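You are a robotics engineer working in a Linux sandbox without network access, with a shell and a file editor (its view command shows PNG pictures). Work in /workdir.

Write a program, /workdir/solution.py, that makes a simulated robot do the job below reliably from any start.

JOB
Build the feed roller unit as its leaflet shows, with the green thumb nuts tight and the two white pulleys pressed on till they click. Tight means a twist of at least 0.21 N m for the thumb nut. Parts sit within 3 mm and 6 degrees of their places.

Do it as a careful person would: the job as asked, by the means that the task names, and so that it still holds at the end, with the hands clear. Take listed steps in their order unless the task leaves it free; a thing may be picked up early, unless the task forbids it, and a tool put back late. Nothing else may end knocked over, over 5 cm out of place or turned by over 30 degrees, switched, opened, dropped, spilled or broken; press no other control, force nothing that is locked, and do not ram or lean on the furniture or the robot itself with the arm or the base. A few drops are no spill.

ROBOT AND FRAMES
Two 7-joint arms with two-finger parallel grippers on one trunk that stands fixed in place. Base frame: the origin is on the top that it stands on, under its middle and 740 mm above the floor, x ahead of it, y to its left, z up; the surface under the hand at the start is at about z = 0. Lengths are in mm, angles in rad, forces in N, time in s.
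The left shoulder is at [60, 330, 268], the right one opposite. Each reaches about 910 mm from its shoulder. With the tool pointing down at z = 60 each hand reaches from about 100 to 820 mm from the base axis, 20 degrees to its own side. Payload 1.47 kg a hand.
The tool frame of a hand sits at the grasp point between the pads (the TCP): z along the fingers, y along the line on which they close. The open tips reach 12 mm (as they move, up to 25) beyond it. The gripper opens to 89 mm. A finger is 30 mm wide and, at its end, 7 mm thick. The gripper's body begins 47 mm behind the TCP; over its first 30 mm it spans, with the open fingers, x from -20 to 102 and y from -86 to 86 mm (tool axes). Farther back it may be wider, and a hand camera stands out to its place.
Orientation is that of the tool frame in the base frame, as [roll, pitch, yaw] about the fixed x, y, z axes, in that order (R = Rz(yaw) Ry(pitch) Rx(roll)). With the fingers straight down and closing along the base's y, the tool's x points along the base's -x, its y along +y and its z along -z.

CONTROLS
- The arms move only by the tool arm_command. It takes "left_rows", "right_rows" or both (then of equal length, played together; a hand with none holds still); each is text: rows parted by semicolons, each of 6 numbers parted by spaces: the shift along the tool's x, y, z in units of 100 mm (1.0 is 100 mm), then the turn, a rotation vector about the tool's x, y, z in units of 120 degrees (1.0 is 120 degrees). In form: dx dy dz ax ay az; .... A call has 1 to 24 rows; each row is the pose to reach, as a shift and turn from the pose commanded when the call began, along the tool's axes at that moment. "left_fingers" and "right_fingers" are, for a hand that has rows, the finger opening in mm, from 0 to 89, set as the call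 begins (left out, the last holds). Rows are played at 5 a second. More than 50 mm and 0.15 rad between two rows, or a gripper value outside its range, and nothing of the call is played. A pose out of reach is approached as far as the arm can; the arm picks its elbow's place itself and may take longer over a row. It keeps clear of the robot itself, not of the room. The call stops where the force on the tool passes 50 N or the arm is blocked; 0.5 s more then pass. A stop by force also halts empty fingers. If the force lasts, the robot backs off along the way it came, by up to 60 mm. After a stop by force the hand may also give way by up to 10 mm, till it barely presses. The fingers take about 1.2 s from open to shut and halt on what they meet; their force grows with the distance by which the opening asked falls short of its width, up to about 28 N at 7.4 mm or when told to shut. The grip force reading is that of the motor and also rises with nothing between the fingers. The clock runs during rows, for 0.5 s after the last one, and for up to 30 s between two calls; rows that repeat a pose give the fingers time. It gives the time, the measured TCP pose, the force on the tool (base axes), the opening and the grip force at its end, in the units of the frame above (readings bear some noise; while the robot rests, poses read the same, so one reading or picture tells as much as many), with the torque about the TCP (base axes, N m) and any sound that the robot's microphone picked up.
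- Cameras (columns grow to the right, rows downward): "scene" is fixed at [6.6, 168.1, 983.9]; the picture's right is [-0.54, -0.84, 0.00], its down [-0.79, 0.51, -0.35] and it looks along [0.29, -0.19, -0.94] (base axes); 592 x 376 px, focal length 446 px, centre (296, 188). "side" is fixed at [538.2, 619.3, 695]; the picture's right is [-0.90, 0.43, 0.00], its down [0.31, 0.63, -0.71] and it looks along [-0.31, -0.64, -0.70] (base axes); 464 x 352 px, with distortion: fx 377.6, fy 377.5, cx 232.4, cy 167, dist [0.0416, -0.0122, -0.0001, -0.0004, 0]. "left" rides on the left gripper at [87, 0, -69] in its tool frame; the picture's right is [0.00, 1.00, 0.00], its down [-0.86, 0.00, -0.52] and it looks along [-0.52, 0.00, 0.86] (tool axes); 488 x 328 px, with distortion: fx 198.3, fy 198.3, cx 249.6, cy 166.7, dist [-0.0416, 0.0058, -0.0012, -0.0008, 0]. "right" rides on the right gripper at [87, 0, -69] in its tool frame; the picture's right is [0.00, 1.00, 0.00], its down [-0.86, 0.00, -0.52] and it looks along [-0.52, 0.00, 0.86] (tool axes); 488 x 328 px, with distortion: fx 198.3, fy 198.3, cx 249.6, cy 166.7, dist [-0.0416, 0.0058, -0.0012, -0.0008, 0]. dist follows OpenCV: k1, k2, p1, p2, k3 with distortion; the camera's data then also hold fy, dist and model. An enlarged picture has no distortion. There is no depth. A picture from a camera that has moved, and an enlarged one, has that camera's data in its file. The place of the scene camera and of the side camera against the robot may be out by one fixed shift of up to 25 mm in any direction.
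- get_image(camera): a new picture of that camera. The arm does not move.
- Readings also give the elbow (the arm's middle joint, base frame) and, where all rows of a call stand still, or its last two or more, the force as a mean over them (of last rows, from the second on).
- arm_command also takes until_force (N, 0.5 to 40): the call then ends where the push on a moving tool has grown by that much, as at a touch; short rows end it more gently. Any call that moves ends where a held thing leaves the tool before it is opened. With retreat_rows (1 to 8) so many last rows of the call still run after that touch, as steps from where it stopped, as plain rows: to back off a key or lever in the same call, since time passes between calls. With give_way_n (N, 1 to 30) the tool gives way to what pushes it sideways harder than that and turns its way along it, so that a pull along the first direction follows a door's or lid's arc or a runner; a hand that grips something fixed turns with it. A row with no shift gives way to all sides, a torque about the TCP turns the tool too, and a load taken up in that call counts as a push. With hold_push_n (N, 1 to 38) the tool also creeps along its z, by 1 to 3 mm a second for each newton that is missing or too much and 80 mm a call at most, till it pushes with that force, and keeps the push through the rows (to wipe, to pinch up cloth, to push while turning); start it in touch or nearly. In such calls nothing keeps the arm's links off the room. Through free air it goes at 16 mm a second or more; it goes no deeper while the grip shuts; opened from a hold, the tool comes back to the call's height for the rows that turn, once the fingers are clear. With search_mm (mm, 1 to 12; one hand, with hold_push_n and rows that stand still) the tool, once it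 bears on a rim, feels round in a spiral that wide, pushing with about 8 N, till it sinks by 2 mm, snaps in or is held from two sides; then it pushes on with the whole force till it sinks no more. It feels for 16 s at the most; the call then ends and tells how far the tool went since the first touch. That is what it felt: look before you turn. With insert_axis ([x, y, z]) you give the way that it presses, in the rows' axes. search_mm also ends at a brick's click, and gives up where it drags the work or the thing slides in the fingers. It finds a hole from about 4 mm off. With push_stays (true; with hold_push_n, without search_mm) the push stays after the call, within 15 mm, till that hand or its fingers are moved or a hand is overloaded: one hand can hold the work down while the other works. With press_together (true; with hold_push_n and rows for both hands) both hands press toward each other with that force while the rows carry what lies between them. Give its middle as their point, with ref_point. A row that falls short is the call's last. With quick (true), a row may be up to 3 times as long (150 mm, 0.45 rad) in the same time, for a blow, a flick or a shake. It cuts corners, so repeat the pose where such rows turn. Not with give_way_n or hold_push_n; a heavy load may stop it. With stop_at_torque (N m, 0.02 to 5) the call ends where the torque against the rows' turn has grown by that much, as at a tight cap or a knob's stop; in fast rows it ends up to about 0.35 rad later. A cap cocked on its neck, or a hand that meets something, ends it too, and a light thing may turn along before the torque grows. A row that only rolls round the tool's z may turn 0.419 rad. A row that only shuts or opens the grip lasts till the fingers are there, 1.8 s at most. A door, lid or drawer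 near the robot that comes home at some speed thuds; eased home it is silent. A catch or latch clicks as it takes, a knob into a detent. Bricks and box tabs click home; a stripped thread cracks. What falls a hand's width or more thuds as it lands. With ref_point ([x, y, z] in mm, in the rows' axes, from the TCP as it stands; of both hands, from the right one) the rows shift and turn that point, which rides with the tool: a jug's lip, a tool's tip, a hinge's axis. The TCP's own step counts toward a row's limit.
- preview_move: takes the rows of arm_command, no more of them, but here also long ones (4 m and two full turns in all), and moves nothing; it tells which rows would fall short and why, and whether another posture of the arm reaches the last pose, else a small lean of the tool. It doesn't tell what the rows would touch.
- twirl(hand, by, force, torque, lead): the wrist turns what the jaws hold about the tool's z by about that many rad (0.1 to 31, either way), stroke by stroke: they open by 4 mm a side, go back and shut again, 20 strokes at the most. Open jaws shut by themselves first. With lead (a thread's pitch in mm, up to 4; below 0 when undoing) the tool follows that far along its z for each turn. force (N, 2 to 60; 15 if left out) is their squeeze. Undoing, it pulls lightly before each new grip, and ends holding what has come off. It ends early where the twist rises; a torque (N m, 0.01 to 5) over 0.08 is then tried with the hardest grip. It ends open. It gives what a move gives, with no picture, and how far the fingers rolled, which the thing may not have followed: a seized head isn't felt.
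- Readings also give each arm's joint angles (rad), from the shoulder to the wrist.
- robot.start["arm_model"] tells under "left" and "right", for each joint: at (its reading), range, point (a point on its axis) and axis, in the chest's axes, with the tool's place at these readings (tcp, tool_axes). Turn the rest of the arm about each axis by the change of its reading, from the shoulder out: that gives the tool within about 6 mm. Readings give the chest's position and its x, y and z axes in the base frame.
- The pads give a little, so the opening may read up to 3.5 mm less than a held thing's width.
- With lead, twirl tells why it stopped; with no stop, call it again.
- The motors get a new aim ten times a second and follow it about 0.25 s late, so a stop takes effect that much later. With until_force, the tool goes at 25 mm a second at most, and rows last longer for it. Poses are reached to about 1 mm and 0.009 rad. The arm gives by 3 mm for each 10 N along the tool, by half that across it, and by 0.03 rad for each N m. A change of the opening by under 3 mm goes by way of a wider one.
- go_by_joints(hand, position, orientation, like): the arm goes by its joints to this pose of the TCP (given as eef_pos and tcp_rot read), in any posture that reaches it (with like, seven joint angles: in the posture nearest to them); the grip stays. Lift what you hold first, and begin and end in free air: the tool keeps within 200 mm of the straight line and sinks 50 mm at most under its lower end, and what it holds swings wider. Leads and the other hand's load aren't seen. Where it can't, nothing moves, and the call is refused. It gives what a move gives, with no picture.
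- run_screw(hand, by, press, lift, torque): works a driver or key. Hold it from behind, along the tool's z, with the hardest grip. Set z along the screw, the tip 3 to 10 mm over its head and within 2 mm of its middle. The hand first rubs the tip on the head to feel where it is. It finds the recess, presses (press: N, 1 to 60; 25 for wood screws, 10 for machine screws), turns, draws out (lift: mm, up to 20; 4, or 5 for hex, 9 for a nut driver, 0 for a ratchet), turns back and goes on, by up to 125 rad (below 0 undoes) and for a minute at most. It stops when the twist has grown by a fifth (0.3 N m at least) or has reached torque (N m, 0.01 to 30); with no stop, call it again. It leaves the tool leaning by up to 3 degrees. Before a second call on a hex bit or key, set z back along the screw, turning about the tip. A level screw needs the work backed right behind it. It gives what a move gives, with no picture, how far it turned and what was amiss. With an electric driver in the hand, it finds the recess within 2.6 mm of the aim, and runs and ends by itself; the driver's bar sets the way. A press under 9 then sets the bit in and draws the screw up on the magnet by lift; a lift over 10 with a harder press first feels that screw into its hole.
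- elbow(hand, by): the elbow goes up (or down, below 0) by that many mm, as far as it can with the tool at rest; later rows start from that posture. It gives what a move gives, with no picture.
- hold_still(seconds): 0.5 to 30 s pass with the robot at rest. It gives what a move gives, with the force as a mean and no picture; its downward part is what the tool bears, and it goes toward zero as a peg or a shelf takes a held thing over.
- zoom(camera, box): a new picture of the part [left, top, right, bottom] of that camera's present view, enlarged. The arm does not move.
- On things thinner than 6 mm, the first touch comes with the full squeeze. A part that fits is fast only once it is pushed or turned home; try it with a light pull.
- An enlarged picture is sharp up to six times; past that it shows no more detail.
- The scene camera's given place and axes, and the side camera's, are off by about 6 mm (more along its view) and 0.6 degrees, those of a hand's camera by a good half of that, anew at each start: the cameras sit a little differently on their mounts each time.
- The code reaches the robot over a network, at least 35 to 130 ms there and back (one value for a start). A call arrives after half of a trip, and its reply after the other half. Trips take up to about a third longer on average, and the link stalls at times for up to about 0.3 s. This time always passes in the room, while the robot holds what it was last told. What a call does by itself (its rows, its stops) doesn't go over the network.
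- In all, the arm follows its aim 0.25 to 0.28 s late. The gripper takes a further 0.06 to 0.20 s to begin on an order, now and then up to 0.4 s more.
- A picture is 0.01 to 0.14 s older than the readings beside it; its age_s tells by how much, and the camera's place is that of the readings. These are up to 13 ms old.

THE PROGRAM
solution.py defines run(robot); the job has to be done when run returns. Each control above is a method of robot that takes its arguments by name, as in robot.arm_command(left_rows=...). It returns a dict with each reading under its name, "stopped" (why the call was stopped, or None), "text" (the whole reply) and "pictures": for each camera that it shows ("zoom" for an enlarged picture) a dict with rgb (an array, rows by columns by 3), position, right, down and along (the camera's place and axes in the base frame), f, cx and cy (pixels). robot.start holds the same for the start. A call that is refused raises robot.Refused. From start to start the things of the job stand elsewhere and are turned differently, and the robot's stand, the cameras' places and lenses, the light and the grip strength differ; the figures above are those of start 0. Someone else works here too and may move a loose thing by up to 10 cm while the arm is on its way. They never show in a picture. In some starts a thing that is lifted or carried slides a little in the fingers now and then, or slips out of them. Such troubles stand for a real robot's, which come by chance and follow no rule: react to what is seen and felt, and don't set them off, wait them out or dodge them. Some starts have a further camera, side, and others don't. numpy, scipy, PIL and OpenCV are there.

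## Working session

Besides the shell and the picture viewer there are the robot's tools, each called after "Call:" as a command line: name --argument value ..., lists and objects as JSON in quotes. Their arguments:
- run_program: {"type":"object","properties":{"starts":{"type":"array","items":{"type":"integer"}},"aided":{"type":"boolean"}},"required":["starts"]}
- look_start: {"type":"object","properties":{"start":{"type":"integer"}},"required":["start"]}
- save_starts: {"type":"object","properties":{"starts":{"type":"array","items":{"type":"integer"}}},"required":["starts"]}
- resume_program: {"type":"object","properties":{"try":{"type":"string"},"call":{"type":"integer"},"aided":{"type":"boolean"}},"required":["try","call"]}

Start 0 reads:
clock: 0.0
left_eef_pos: [376.2, 108.9, 348.7]
left_tcp_rot: [-3.141, 0.0, -3.141]
left_force: [0.9, -0.9, -0.2]
left_wrist_torque: [-0.02, -0.03, 0.02]
left_grip_width: 89.0
left_finger_force: 0.0
left_joint angles: [1.054, -0.337, -0.365, 2.011, -0.119, 1.449, -2.417]
left_elbow: [52.2, 382.1, 561.6]
right_eef_pos: [427.3, -177.9, 279.8]
right_tcp_rot: [3.141, 0.0, 3.141]
right_force: [-0.4, -0.3, -0.4]
right_wrist_torque: [-0.05, -0.01, -0.01]
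right_grip_width: 88.8
right_finger_force: 0.0
right_joint angles: [1.431, -0.457, -0.874, 2.157, -0.36, 1.307, -2.435]
right_elbow: [85.8, -437.6, 544.7]
chest position: [0.1, 0.1, 267.9]
chest axes: [[1.0, 0.0004, 0.0], [-0.0004, 1.0, 0.0], [0.0, 0.0, 1.0]]
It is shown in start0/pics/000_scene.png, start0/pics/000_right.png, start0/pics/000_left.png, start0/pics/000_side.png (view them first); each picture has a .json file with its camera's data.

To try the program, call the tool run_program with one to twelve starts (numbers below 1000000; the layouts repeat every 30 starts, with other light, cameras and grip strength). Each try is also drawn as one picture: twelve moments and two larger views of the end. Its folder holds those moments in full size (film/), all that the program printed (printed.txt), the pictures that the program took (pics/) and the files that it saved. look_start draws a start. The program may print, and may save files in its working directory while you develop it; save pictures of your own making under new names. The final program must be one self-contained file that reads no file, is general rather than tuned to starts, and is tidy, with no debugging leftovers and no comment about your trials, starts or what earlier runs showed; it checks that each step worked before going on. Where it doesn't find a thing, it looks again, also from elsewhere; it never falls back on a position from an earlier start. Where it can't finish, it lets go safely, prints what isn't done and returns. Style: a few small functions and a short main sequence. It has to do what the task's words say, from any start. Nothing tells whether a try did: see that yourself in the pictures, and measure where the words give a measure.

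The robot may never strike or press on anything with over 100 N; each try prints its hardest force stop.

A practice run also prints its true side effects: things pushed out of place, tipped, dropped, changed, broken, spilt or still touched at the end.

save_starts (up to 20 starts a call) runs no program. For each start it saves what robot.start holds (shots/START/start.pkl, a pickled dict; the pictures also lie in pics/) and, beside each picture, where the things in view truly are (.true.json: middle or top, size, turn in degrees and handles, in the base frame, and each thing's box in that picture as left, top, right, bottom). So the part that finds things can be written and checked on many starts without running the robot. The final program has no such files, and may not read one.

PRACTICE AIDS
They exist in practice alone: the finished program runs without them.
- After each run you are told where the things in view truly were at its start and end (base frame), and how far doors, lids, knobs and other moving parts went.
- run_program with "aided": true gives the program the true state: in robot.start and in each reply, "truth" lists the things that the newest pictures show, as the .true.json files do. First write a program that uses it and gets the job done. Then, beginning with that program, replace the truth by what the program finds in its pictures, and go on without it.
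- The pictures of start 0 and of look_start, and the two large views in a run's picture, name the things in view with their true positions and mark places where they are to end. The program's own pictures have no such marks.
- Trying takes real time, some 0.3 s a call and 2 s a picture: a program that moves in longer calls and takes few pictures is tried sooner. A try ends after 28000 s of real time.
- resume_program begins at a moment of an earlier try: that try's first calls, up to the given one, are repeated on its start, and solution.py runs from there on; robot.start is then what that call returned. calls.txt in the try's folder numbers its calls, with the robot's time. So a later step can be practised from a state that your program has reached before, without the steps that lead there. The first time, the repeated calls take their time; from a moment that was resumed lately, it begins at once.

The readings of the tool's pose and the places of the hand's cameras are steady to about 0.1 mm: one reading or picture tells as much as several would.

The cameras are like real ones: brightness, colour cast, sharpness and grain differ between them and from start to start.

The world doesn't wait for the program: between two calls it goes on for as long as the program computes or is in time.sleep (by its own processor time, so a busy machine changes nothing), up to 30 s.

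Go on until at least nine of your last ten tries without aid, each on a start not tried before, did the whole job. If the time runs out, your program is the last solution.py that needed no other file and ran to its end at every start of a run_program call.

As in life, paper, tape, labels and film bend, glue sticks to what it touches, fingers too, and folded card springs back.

```bash
cd /workdir; ls -laR . | head -50; for f in start0/pics/*.json; do echo $f; cat $f; echo; done; nproc; free -g; python3 -c "import numpy, scipy, cv2, PIL; print(numpy.__version__, scipy.__version__, cv2.__version__)"
```

```text
.:
total 16
drwxr-xr-x  4 agent agent 4096 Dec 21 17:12 .
drwxr-xr-x 22 root  root  4096 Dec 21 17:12 ..
drwxr-xr-x  2 agent agent 4096 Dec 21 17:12 pics
drwxr-xr-x  3 agent agent 4096 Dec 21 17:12 start0

./pics:
total 8
drwxr-xr-x 2 agent agent 4096 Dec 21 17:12 .
drwxr-xr-x 4 agent agent 4096 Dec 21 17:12 ..

./start0:
total 12
drwxr-xr-x 3 agent agent 4096 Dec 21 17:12 .
drwxr-xr-x 4 agent agent 4096 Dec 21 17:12 ..
drwxr-xr-x 2 agent agent 4096 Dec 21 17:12 pics

./start0/pics:
total 1036
drwxr-xr-x 2 agent agent   4096 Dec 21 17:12 .
drwxr-xr-x 3 agent agent   4096 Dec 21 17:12 ..
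-rw-r--r-- 1 agent agent    273 Jan  1  1970 000_left.json
-rw-r--r-- 1 agent agent 220117 Jan  1  1970 000_left.png
-rw-r--r-- 1 agent agent    273 Jan  1  1970 000_right.json
-rw-r--r-- 1 agent agent 237647 Jan  1  1970 000_right.png
-rw-r--r-- 1 agent agent    194 Jan  1  1970 000_scene.json
-rw-r--r-- 1 agent agent 311249 Jan  1  1970 000_scene.png
-rw-r--r-- 1 agent agent    275 Jan  1  1970 000_side.json
-rw-r--r-- 1 agent agent 261819 Jan  1  1970 000_side.png
start0/pics/000_left.json
{"position": [289.9, 109.8, 417.2], "right": [-0.0009, 1.0, -0.0001], "down": [0.8557, 0.0009, 0.5174], "along": [0.5174, 0.0004, -0.8557], "f": 198.3, "cx": 249.6, "cy": 166.7, "fy": 198.3, "dist": [-0.0416, 0.0058, -0.0012, -0.0008, 0], "model": "radial", "age_s": 0.037}
start0/pics/000_right.json
{"position": [340.3, -178.3, 349.0], "right": [-0.0009, 1.0, -0.0001], "down": [0.8556, 0.0008, 0.5176], "along": [0.5176, 0.0004, -0.8556], "f": 198.3, "cx": 249.6, "cy": 166.7, "fy": 198.3, "dist": [-0.0416, 0.0058, -0.0012, -0.0008, 0], "model": "radial", "age_s": 0.02}
start0/pics/000_scene.json
{"position": [6.6, 168.1, 983.9], "right": [-0.5383, -0.8428, 0.0], "down": [-0.7909, 0.5052, -0.3454], "along": [0.2911, -0.1859, -0.9384], "f": 445.7, "cx": 296.0, "cy": 188.0, "age_s": 0.052}
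start0/pics/000_side.json
{"position": [538.2, 619.3, 695.0], "right": [-0.9006, 0.4347, 0.0], "down": [0.3054, 0.6327, -0.7116], "along": [-0.3093, -0.6409, -0.7026], "f": 377.6, "cx": 232.4, "cy": 167.0, "fy": 377.5, "dist": [0.0416, -0.0122, -0.0001, -0.0004, 0], "model": "radial", "age_s": 0.026}
2
               total        used        free      shared  buff/cache   available
Mem:               3           0           3           0           0           3
Swap:              0           0           0
2.3.5 1.16.1 4.12.0
```

View /workdir/start0/pics/000_scene.png

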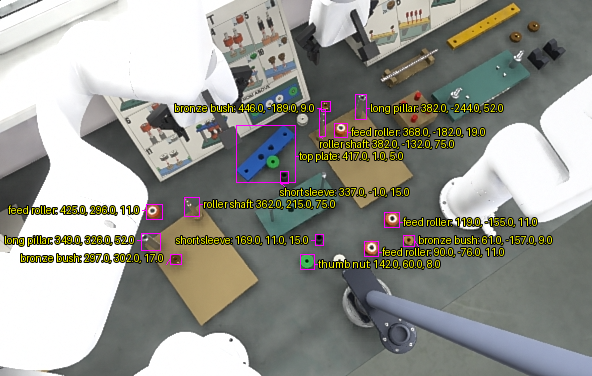

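View /workdir/start0/pics/000_right.png

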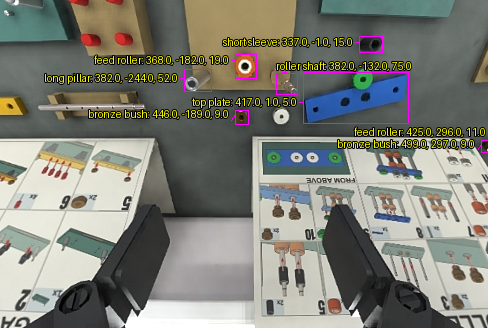

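View /workdir/start0/pics/000_left.png

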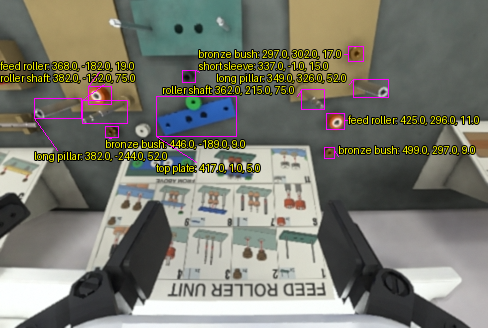

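View /workdir/start0/pics/000_side.png

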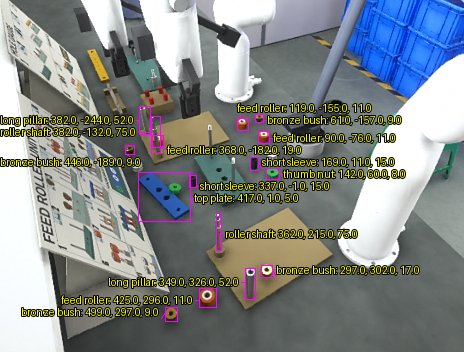

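Call:
save_starts --starts '[0,1,2,3,4,5,6,7,8,9,10,11,12,13,14,15,16,17,18,19]'

```text
shots/0: start.pkl, pics/000_scene.true.json, pics/000_right.true.json, pics/000_left.true.json, pics/000_side.true.json
shots/1: start.pkl, pics/000_scene.true.json, pics/000_right.true.json, pics/000_left.true.json, pics/000_side.true.json
shots/2: start.pkl, pics/000_scene.true.json, pics/000_right.true.json, pics/000_left.true.json, pics/000_side.true.json
shots/3: start.pkl, pics/000_scene.true.json, pics/000_right.true.json, pics/000_left.true.json, pics/000_side.true.json
shots/4: start.pkl, pics/000_scene.true.json, pics/000_right.true.json, pics/000_left.true.json, pics/000_side.true.json
shots/5: start.pkl, pics/000_scene.true.json, pics/000_right.true.json, pics/000_left.true.json, pics/000_side.true.json
shots/6: start.pkl, pics/000_scene.true.json, pics/000_right.true.json, pics/000_left.true.json, pics/000_side.true.json
shots/7: start.pkl, pics/000_scene.true.json, pics/000_right.true.json, pics/000_left.true.json, pics/000_side.true.json
shots/8: start.pkl, pics/000_scene.true.json, pics/000_right.true.json, pics/000_left.true.json, pics/000_side.true.json
shots/9: start.pkl, pics/000_scene.true.json, pics/000_right.true.json, pics/000_left.true.json, pics/000_side.true.json
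shots/10: start.pkl, pics/000_scene.true.json, pics/000_right.true.json, pics/000_left.true.json, pics/000_side.true.json
shots/11: start.pkl, pics/000_scene.true.json, pics/000_right.true.json, pics/000_left.true.json, pics/000_side.true.json
shots/12: start.pkl, pics/000_scene.true.json, pics/000_right.true.json, pics/000_left.true.json, pics/000_side.true.json
shots/13: start.pkl, pics/000_scene.true.json, pics/000_right.true.json, pics/000_left.true.json, pics/000_side.true.json
shots/14: start.pkl, pics/000_scene.true.json, pics/000_right.true.json, pics/000_left.true.json, pics/000_side.true.json
shots/15: start.pkl, pics/000_scene.true.json, pics/000_right.true.json, pics/000_left.true.json, pics/000_side.true.json
shots/16: start.pkl, pics/000_scene.true.json, pics/000_right.true.json, pics/000_left.true.json, pics/000_side.true.json
shots/17: start.pkl, pics/000_scene.true.json, pics/000_right.true.json, pics/000_left.true.json, pics/000_side.true.json
shots/18: start.pkl, pics/000_scene.true.json, pics/000_right.true.json, pics/000_left.true.json, pics/000_side.true.json
shots/19: start.pkl, pics/000_scene.true.json, pics/000_right.true.json, pics/000_left.true.json, pics/000_side.true.json
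```

Call:
save_starts --starts '[20,21,22,23,24,25,26,27,28,29]'

```text
shots/20: start.pkl, pics/000_scene.true.json, pics/000_right.true.json, pics/000_left.true.json, pics/000_side.true.json
shots/21: start.pkl, pics/000_scene.true.json, pics/000_right.true.json, pics/000_left.true.json, pics/000_side.true.json
shots/22: start.pkl, pics/000_scene.true.json, pics/000_right.true.json, pics/000_left.true.json, pics/000_side.true.json
shots/23: start.pkl, pics/000_scene.true.json, pics/000_right.true.json, pics/000_left.true.json, pics/000_side.true.json
shots/24: start.pkl, pics/000_scene.true.json, pics/000_right.true.json, pics/000_left.true.json, pics/000_side.true.json
shots/25: start.pkl, pics/000_scene.true.json, pics/000_right.true.json, pics/000_left.true.json, pics/000_side.true.json
shots/26: start.pkl, pics/000_scene.true.json, pics/000_right.true.json, pics/000_left.true.json, pics/000_side.true.json
shots/27: start.pkl, pics/000_scene.true.json, pics/000_right.true.json, pics/000_left.true.json, pics/000_side.true.json
shots/28: start.pkl, pics/000_scene.true.json, pics/000_right.true.json, pics/000_left.true.json, pics/000_side.true.json
shots/29: start.pkl, pics/000_scene.true.json, pics/000_right.true.json, pics/000_left.true.json, pics/000_side.true.json
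```

```bash
cd /workdir; ls shots/0 shots/0/pics; cat shots/0/pics/000_scene.true.json; echo; python3 -c "
import pickle
d=pickle.load(open('shots/0/start.pkl','rb'))
for k,v in d.items():
    if k!='pictures': print(k, repr(v)[:3000])
for k,v in d['pictures'].items(): print(k, {a:(b if a!='rgb' else b.shape) for a,b in v.items()})
"
```

```text
shots/0:
pics
start.pkl

shots/0/pics:
000_left.json
000_left.png
000_left.true.json
000_right.json
000_right.png
000_right.true.json
000_scene.json
000_scene.png
000_scene.true.json
000_side.json
000_side.png
000_side.true.json
{"time_s": 0.0, "things": [{"name": "bronze bush", "centre": [297.0, 302.0, 17.0], "size": [22.0, 22.0, 18.0], "yaw": -136.0, "tilt": 0, "foot_top_z": [8.0, 27.0], "box": [170, 254, 181, 264]}, {"name": "roller shaft", "centre": [362.0, 215.0, 75.0], "size": [10.0, 10.0, 130.0], "yaw": 97.0, "tilt": 0, "foot_top_z": [10.0, 140.0], "box": [184, 197, 199, 216]}, {"name": "feed roller", "centre": [90.0, -76.0, 11.0], "size": [30.0, 30.0, 22.0], "yaw": 118.0, "tilt": 0, "foot_top_z": [0.0, 22.0], "box": [364, 241, 378, 256]}, {"name": "feed roller", "centre": [425.0, 296.0, 11.0], "size": [30.0, 30.0, 22.0], "yaw": -56.0, "tilt": 0, "foot_top_z": [0.0, 22.0], "box": [146, 204, 162, 219]}, {"name": "short sleeve", "centre": [169.0, 11.0, 15.0], "size": [18.0, 18.0, 30.0], "yaw": -66.0, "tilt": 0, "foot_top_z": [0.0, 30.0], "box": [315, 234, 323, 245]}, {"name": "long pillar", "centre": [349.0, 326.0, 52.0], "size": [16.0, 16.0, 88.0], "yaw": 97.0, "tilt": 0, "foot_top_z": [8.0, 96.0], "box": [141, 233, 160, 250]}, {"name": "bronze bush", "centre": [499.0, 297.0, 9.0], "size": [22.0, 22.0, 18.0], "yaw": 177.0, "tilt": 0, "foot_top_z": [0.0, 19.0]}, {"name": "bronze bush", "centre": [446.0, -189.0, 9.0], "size":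 [22.0, 22.0, 18.0], "yaw": -150.0, "tilt": 0, "foot_top_z": [0.0, 19.0], "box": [321, 101, 330, 111]}, {"name": "roller shaft", "centre": [382.0, -132.0, 75.0], "size": [10.0, 10.0, 130.0], "yaw": 90.0, "tilt": 0, "foot_top_z": [10.0, 140.0], "box": [319, 109, 325, 136]}, {"name": "feed roller", "centre": [119.0, -155.0, 11.0], "size": [30.0, 30.0, 22.0], "yaw": 10.0, "tilt": 0, "foot_top_z": [0.0, 22.0], "box": [384, 212, 399, 227]}, {"name": "feed roller", "centre": [368.0, -182.0, 19.0], "size": [30.0, 30.0, 22.0], "yaw": -15.0, "tilt": 0, "foot_top_z": [8.0, 30.0], "box": [334, 123, 347, 137]}, {"name": "short sleeve", "centre": [337.0, -1.0, 15.0], "size": [18.0, 18.0, 30.0], "yaw": -16.0, "tilt": 0, "foot_top_z": [0.0, 30.0], "box": [280, 171, 288, 183]}, {"name": "long pillar", "centre": [382.0, -244.0, 52.0], "size": [16.0, 16.0, 88.0], "yaw": 90.0, "tilt": 0, "foot_top_z": [8.0, 96.0], "box": [355, 94, 366, 119]}, {"name": "bronze bush", "centre": [61.0, -157.0, 9.0], "size": [22.0, 22.0, 18.0], "yaw": -7.0, "tilt": 0, "foot_top_z": [0.0, 19.0], "box": [403, 235, 414, 246]}, {"name": "top plate", "centre": [417.0, 1.0, 5.0], "size": [164.0, 40.0, 10.0], "yaw": -75.0, "tilt": 0, "foot_top_z": [0.0, 10.0], "box": [236, 125, 295, 182]}, {"name": "thumb nut", "centre": [142.0, 60.0, 8.0], "size": [30.0, 30.0, 16.0], "yaw": -105.0, "tilt": 0, "foot_top_z": [0.0, 16.0], "box": [300, 254, 314, 269]}]}
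stopped None
text 'clock: 0.0\nleft_eef_pos: [376.2, 108.9, 348.7]\nleft_tcp_rot: [-3.141, 0.0, -3.141]\nleft_force: [0.9, -0.9, -0.2]\nleft_wrist_torque: [-0.02, -0.03, 0.02]\nleft_grip_width: 89.0\nleft_finger_force: 0.0\nleft_joint angles: [1.054, -0.337, -0.365, 2.011, -0.119, 1.449, -2.417]\nleft_elbow: [52.2, 382.1, 561.6]\nright_eef_pos: [427.3, -177.9, 279.8]\nright_tcp_rot: [3.141, 0.0, 3.141]\nright_force: [-0.4, -0.3, -0.4]\nright_wrist_torque: [-0.05, -0.01, -0.01]\nright_grip_width: 88.8\nright_finger_force: 0.0\nright_joint angles: [1.431, -0.457, -0.874, 2.157, -0.36, 1.307, -2.435]\nright_elbow: [85.8, -437.6, 544.7]\nchest position: [0.1, 0.1, 267.9]\nchest axes: [[1.0, 0.0004, 0.0], [-0.0004, 1.0, 0.0], [0.0, 0.0, 1.0]]'
clock 0.0
left_eef_pos [376.2, 108.9, 348.7]
left_tcp_rot [-3.141, 0.0, -3.141]
left_force [0.9, -0.9, -0.2]
left_wrist_torque [-0.02, -0.03, 0.02]
left_grip_width 89.0
left_finger_force 0.0
left_joint angles [1.054, -0.337, -0.365, 2.011, -0.119, 1.449, -2.417]
left_elbow [52.2, 382.1, 561.6]
right_eef_pos [427.3, -177.9, 279.8]
right_tcp_rot [3.141, 0.0, 3.141]
right_force [-0.4, -0.3, -0.4]
right_wrist_torque [-0.05, -0.01, -0.01]
right_grip_width 88.8
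right_finger_force 0.0
right_joint angles [1.431, -0.457, -0.874, 2.157, -0.36, 1.307, -2.435]
right_elbow [85.8, -437.6, 544.7]
chest position [0.1, 0.1, 267.9]
chest axes [[1.0, 0.0004, 0.0], [-0.0004, 1.0, 0.0], [0.0, 0.0, 1.0]]
arm_model {'left': {'at': [1.05418, -0.3372, -0.36442, 2.01044, -0.11921, 1.44862, -2.41798], 'range': [[-3.05433, 3.05433], [-2.02458, 2.05949], [-3.05433, 3.05433], [-0.05236, 3.15905], [-3.05433, 3.05433], [-1.65806, 3.10669], [-3.05433, 3.05433]], 'point': [[60.0, 330.0, 0.0], [60.0, 330.0, 0.0], [12.1, 414.3, 276.5], [51.2, 383.3, 292.8], [319.2, 159.0, 327.4], [319.2, 159.0, 327.4], [376.2, 108.8, 230.4]], 'axis': [[0.0, 0.0, -1.0], [0.8695, 0.494, 0.0], [0.1635, -0.2877, -0.9437], [0.6462, 0.754, -0.118], [-0.7441, 0.6568, 0.1218], [0.6618, 0.7497, 0.0001], [0.0, -0.0001, 1.0]], 'slides': [False, False, False, False, False, False, False], 'tcp': [376.2, 108.8, 80.6], 'tool_axes': [[-1.0, -0.0004, 0.0], [-0.0004, 1.0, 0.0001], [0.0, 0.0001, -1.0]]}, 'right': {'at': [1.431, -0.45763, -0.87476, 2.1574, -0.35901, 1.30708, -2.43439], 'range': [[-3.05433, 3.05433], [-2.02458, 2.05949], [-3.05433, 3.05433], [-0.05236, 3.15905], [-3.05433, 3.05433], [-1.65806, 3.10669], [-3.05433, 3.05433]], 'point': [[60.0, -330.0, 0.0], [60.0, -330.0, 0.0], [42.0, -458.2, 262.9], [86.1, -433.9, 277.8], [369.4, -227.4, 258.6], [369.4, -227.4, 258.6], [427.2, -178.0, 161.6]], 'axis': [[0.0, 0.0, 1.0], [-0.9902, 0.1393, 0.0], [-0.0616, -0.4375, 0.8971], [-0.539, 0.771, 0.3391], [0.7337, 0.6275, -0.2606], [-0.65, 0.76, -0.0001], [0.0001, 0.0, -1.0]], 'slides': [False, False, False, False, False, False, False], 'tcp': [427.2, -178.0, 11.8], 'tool_axes': [[-1.0, -0.0004, -0.0001], [-0.0004, 1.0, 0.0], [0.0001, 0.0, -1.0]]}}
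scene {'position': array([  6.6, 168.1, 983.9]), 'right': array([-0.5383, -0.8428,  0.    ]), 'down': array([-0.7909,  0.5052, -0.3454]), 'along': array([ 0.2911, -0.1859, -0.9384]), 'f': 445.7, 'cx': 296.0, 'cy': 188.0, 'age_s': 0.052, 'rgb': (376, 592, 3)}
right {'position': array([ 340.3, -178.3,  349. ]), 'right': array([-9.e-04,  1.e+00, -1.e-04]), 'down': array([8.556e-01, 8.000e-04, 5.176e-01]), 'along': array([ 5.176e-01,  4.000e-04, -8.556e-01]), 'f': 198.3, 'cx': 249.6, 'cy': 166.7, 'fy': 198.3, 'dist': array([-0.0416,  0.0058, -0.0012, -0.0008,  0.    ]), 'model': 'radial', 'age_s': 0.02, 'rgb': (328, 488, 3)}
left {'position': array([289.9, 109.8, 417.2]), 'right': array([-9.e-04,  1.e+00, -1.e-04]), 'down': array([0.8557, 0.0009, 0.5174]), 'along': array([ 5.174e-01,  4.000e-04, -8.557e-01]), 'f': 198.3, 'cx': 249.6, 'cy': 166.7, 'fy': 198.3, 'dist': array([-0.0416,  0.0058, -0.0012, -0.0008,  0.    ]), 'model': 'radial', 'age_s': 0.037, 'rgb': (328, 488, 3)}
side {'position': array([538.2, 619.3, 695. ]), 'right': array([-0.9006,  0.4347,  0.    ]), 'down': array([ 0.3054,  0.6327, -0.7116]), 'along': array([-0.3093, -0.6409, -0.7026]), 'f': 377.6, 'cx': 232.4, 'cy': 167.0, 'fy': 377.5, 'dist': array([ 0.0416, -0.0122, -0.0001, -0.0004,  0.    ]), 'model': 'radial', 'age_s': 0.026, 'rgb': (352, 464, 3)}
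```

```bash
cd /workdir; mkdir -p v; python3 -c "
import json,glob
for s in range(30):
    th={}
    for f in glob.glob(f'shots/{s}/pics/*.true.json'):
        for t in json.load(open(f))['things']:
            th[(t['name'],tuple(t['centre']))]=t
    print('---',s,len(th))
    if s<4:
      for k in sorted(th): t=th[k]; print(t['name'],t['centre'],t['size'],t['yaw'],t['tilt'],t['foot_top_z'],[x for x in t if x not in ('name','centre','size','yaw','tilt','foot_top_z','box')])
from PIL import Image
for k in range(5):
    im=Image.new('RGB',(592*3,376*2))
    for i in range(6):
        im.paste(Image.open(f'shots/{k*6+i}/pics/000_scene.png'),(592*(i%3),376*(i//3)))
    im.save(f'v/scenes{k}.png')
"
```

```text
--- 0 16
bronze bush [61.0, -157.0, 9.0] [22.0, 22.0, 18.0] -7.0 0 [0.0, 19.0] []
bronze bush [297.0, 302.0, 17.0] [22.0, 22.0, 18.0] -136.0 0 [8.0, 27.0] []
bronze bush [446.0, -189.0, 9.0] [22.0, 22.0, 18.0] -150.0 0 [0.0, 19.0] []
bronze bush [499.0, 297.0, 9.0] [22.0, 22.0, 18.0] 177.0 0 [0.0, 19.0] []
feed roller [90.0, -76.0, 11.0] [30.0, 30.0, 22.0] 118.0 0 [0.0, 22.0] []
feed roller [119.0, -155.0, 11.0] [30.0, 30.0, 22.0] 10.0 0 [0.0, 22.0] []
feed roller [368.0, -182.0, 19.0] [30.0, 30.0, 22.0] -15.0 0 [8.0, 30.0] []
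feed roller [425.0, 296.0, 11.0] [30.0, 30.0, 22.0] -56.0 0 [0.0, 22.0] []
long pillar [349.0, 326.0, 52.0] [16.0, 16.0, 88.0] 97.0 0 [8.0, 96.0] []
long pillar [382.0, -244.0, 52.0] [16.0, 16.0, 88.0] 90.0 0 [8.0, 96.0] []
roller shaft [362.0, 215.0, 75.0] [10.0, 10.0, 130.0] 97.0 0 [10.0, 140.0] []
roller shaft [382.0, -132.0, 75.0] [10.0, 10.0, 130.0] 90.0 0 [10.0, 140.0] []
short sleeve [169.0, 11.0, 15.0] [18.0, 18.0, 30.0] -66.0 0 [0.0, 30.0] []
short sleeve [337.0, -1.0, 15.0] [18.0, 18.0, 30.0] -16.0 0 [0.0, 30.0] []
thumb nut [142.0, 60.0, 8.0] [30.0, 30.0, 16.0] -105.0 0 [0.0, 16.0] []
top plate [417.0, 1.0, 5.0] [164.0, 40.0, 10.0] -75.0 0 [0.0, 10.0] []
--- 1 16
bronze bush [188.0, -139.0, 9.0] [22.0, 22.0, 18.0] -41.0 0 [0.0, 19.0] []
bronze bush [367.0, -290.0, 9.0] [22.0, 22.0, 18.0] -126.0 0 [0.0, 19.0] []
bronze bush [430.0, -38.0, 9.0] [22.0, 22.0, 18.0] -167.0 0 [0.0, 19.0] []
bronze bush [488.0, -449.0, 9.0] [22.0, 22.0, 18.0] 38.0 0 [0.0, 19.0] []
feed roller [60.0, -131.0, 11.0] [30.0, 30.0, 22.0] -117.0 0 [0.0, 22.0] []
feed roller [160.0, -224.0, 11.0] [30.0, 30.0, 22.0] 136.0 0 [0.0, 22.0] []
feed roller [345.0, -202.0, 11.0] [30.0, 30.0, 22.0] 49.0 0 [0.0, 22.0] []
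feed roller [390.0, 132.0, 11.0] [30.0, 30.0, 22.0] -121.0 0 [0.0, 22.0] []
long pillar [382.0, -444.0, 52.0] [16.0, 16.0, 88.0] 90.0 0 [8.0, 96.0] []
long pillar [382.0, 64.0, 52.0] [16.0, 16.0, 88.0] 90.0 0 [8.0, 96.0] []
roller shaft [382.0, -332.0, 75.0] [10.0, 10.0, 130.0] 90.0 0 [10.0, 140.0] []
roller shaft [382.0, -48.0, 75.0] [10.0, 10.0, 130.0] 90.0 0 [10.0, 140.0] []
short sleeve [114.0, 45.0, 15.0] [18.0, 18.0, 30.0] -80.0 0 [0.0, 30.0] []
short sleeve [316.0, -341.0, 23.0] [18.0, 18.0, 30.0] -103.0 0 [8.0, 38.0] []
thumb nut [391.0, -98.0, 10.0] [30.0, 30.0, 16.0] -92.0 12 [-1.0, 21.0] []
top plate [381.0, -190.0, 5.0] [164.0, 40.0, 10.0] -90.0 0 [0.0, 10.0] []
--- 2 16
bronze bush [86.0, -221.0, 9.0] [22.0, 22.0, 18.0] 134.0 0 [0.0, 19.0] []
bronze bush [103.0, -154.0, 9.0] [22.0, 22.0, 18.0] 131.0 0 [0.0, 19.0] []
bronze bush [106.0, 6.0, 9.0] [22.0, 22.0, 18.0] 62.0 0 [0.0, 19.0] []
bronze bush [248.0, 162.0, 9.0] [22.0, 22.0, 18.0] 4.0 0 [0.0, 19.0] []
feed roller [342.0, -102.0, 11.0] [30.0, 30.0, 22.0] -171.0 0 [0.0, 22.0] []
feed roller [402.0, -152.0, 11.0] [30.0, 30.0, 22.0] -179.0 0 [0.0, 22.0] []
feed roller [423.0, -269.0, 11.0] [30.0, 30.0, 22.0] -107.0 0 [0.0, 22.0] []
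feed roller [424.0, -418.0, 11.0] [30.0, 30.0, 22.0] -109.0 0 [0.0, 22.0] []
long pillar [381.0, 64.0, 52.0] [16.0, 16.0, 88.0] 90.0 0 [8.0, 96.0] []
long pillar [382.0, -444.0, 52.0] [16.0, 16.0, 88.0] 90.0 0 [8.0, 96.0] []
roller shaft [382.0, -332.0, 75.0] [10.0, 10.0, 130.0] 90.0 0 [10.0, 140.0] []
roller shaft [382.0, -48.0, 75.0] [10.0, 10.0, 130.0] 90.0 0 [10.0, 140.0] []
short sleeve [74.0, -92.0, 15.0] [18.0, 18.0, 30.0] 143.0 0 [0.0, 30.0] []
short sleeve [153.0, -526.0, 15.0] [18.0, 18.0, 30.0] -137.0 0 [0.0, 30.0] []
thumb nut [352.0, 15.0, 16.0] [30.0, 30.0, 16.0] 125.0 0 [8.0, 24.0] []
top plate [358.0, -210.0, 5.0] [164.0, 40.0, 10.0] -92.0 0 [0.0, 10.0] []
--- 3 16
bronze bush [79.0, 77.0, 9.0] [22.0, 22.0, 18.0] -96.0 0 [0.0, 19.0] []
bronze bush [120.0, 82.0, 9.0] [22.0, 22.0, 18.0] 7.0 0 [0.0, 19.0] []
bronze bush [262.0, -191.0, 9.0] [22.0, 22.0, 18.0] -99.0 0 [0.0, 19.0] []
bronze bush [385.0, -106.0, 11.0] [22.0, 22.0, 18.0] 90.0 90 [-3.0, 24.0] []
feed roller [115.0, 156.0, 11.0] [30.0, 30.0, 22.0] -66.0 0 [0.0, 22.0] []
feed roller [244.0, 473.0, 11.0] [30.0, 30.0, 22.0] 54.0 0 [0.0, 22.0] []
feed roller [266.0, 129.0, 15.0] [30.0, 30.0, 22.0] -79.0 90 [-4.0, 33.0] []
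feed roller [297.0, -100.0, 19.0] [30.0, 30.0, 22.0] 56.0 0 [8.0, 30.0] []
long pillar [331.0, 364.0, 52.0] [16.0, 16.0, 88.0] 90.0 0 [8.0, 96.0] []
long pillar [346.0, -139.0, 52.0] [16.0, 16.0, 88.0] 86.0 0 [8.0, 96.0] []
roller shaft [331.0, 252.0, 75.0] [10.0, 10.0, 130.0] 90.0 0 [10.0, 140.0] []
roller shaft [353.0, -28.0, 75.0] [10.0, 10.0, 130.0] 86.0 0 [10.0, 140.0] []
short sleeve [-11.0, 171.0, 15.0] [18.0, 18.0, 30.0] -78.0 0 [0.0, 30.0] []
short sleeve [312.0, 466.0, 15.0] [18.0, 18.0, 30.0] 45.0 0 [0.0, 30.0] []
thumb nut [220.0, 404.0, 15.0] [30.0, 30.0, 16.0] 177.0 90 [-4.0, 33.0] []
top plate [320.0, 108.0, 5.0] [164.0, 40.0, 10.0] -76.0 0 [0.0, 10.0] []
--- 4 16
--- 5 16
--- 6 16
--- 7 16
--- 8 16
--- 9 16
--- 10 16
--- 11 16
--- 12 16
--- 13 16
--- 14 16
--- 15 16
--- 16 16
--- 17 16
--- 18 16
--- 19 16
--- 20 16
--- 21 16
--- 22 16
--- 23 16
--- 24 16
--- 25 16
--- 26 16
--- 27 16
--- 28 16
--- 29 16
```

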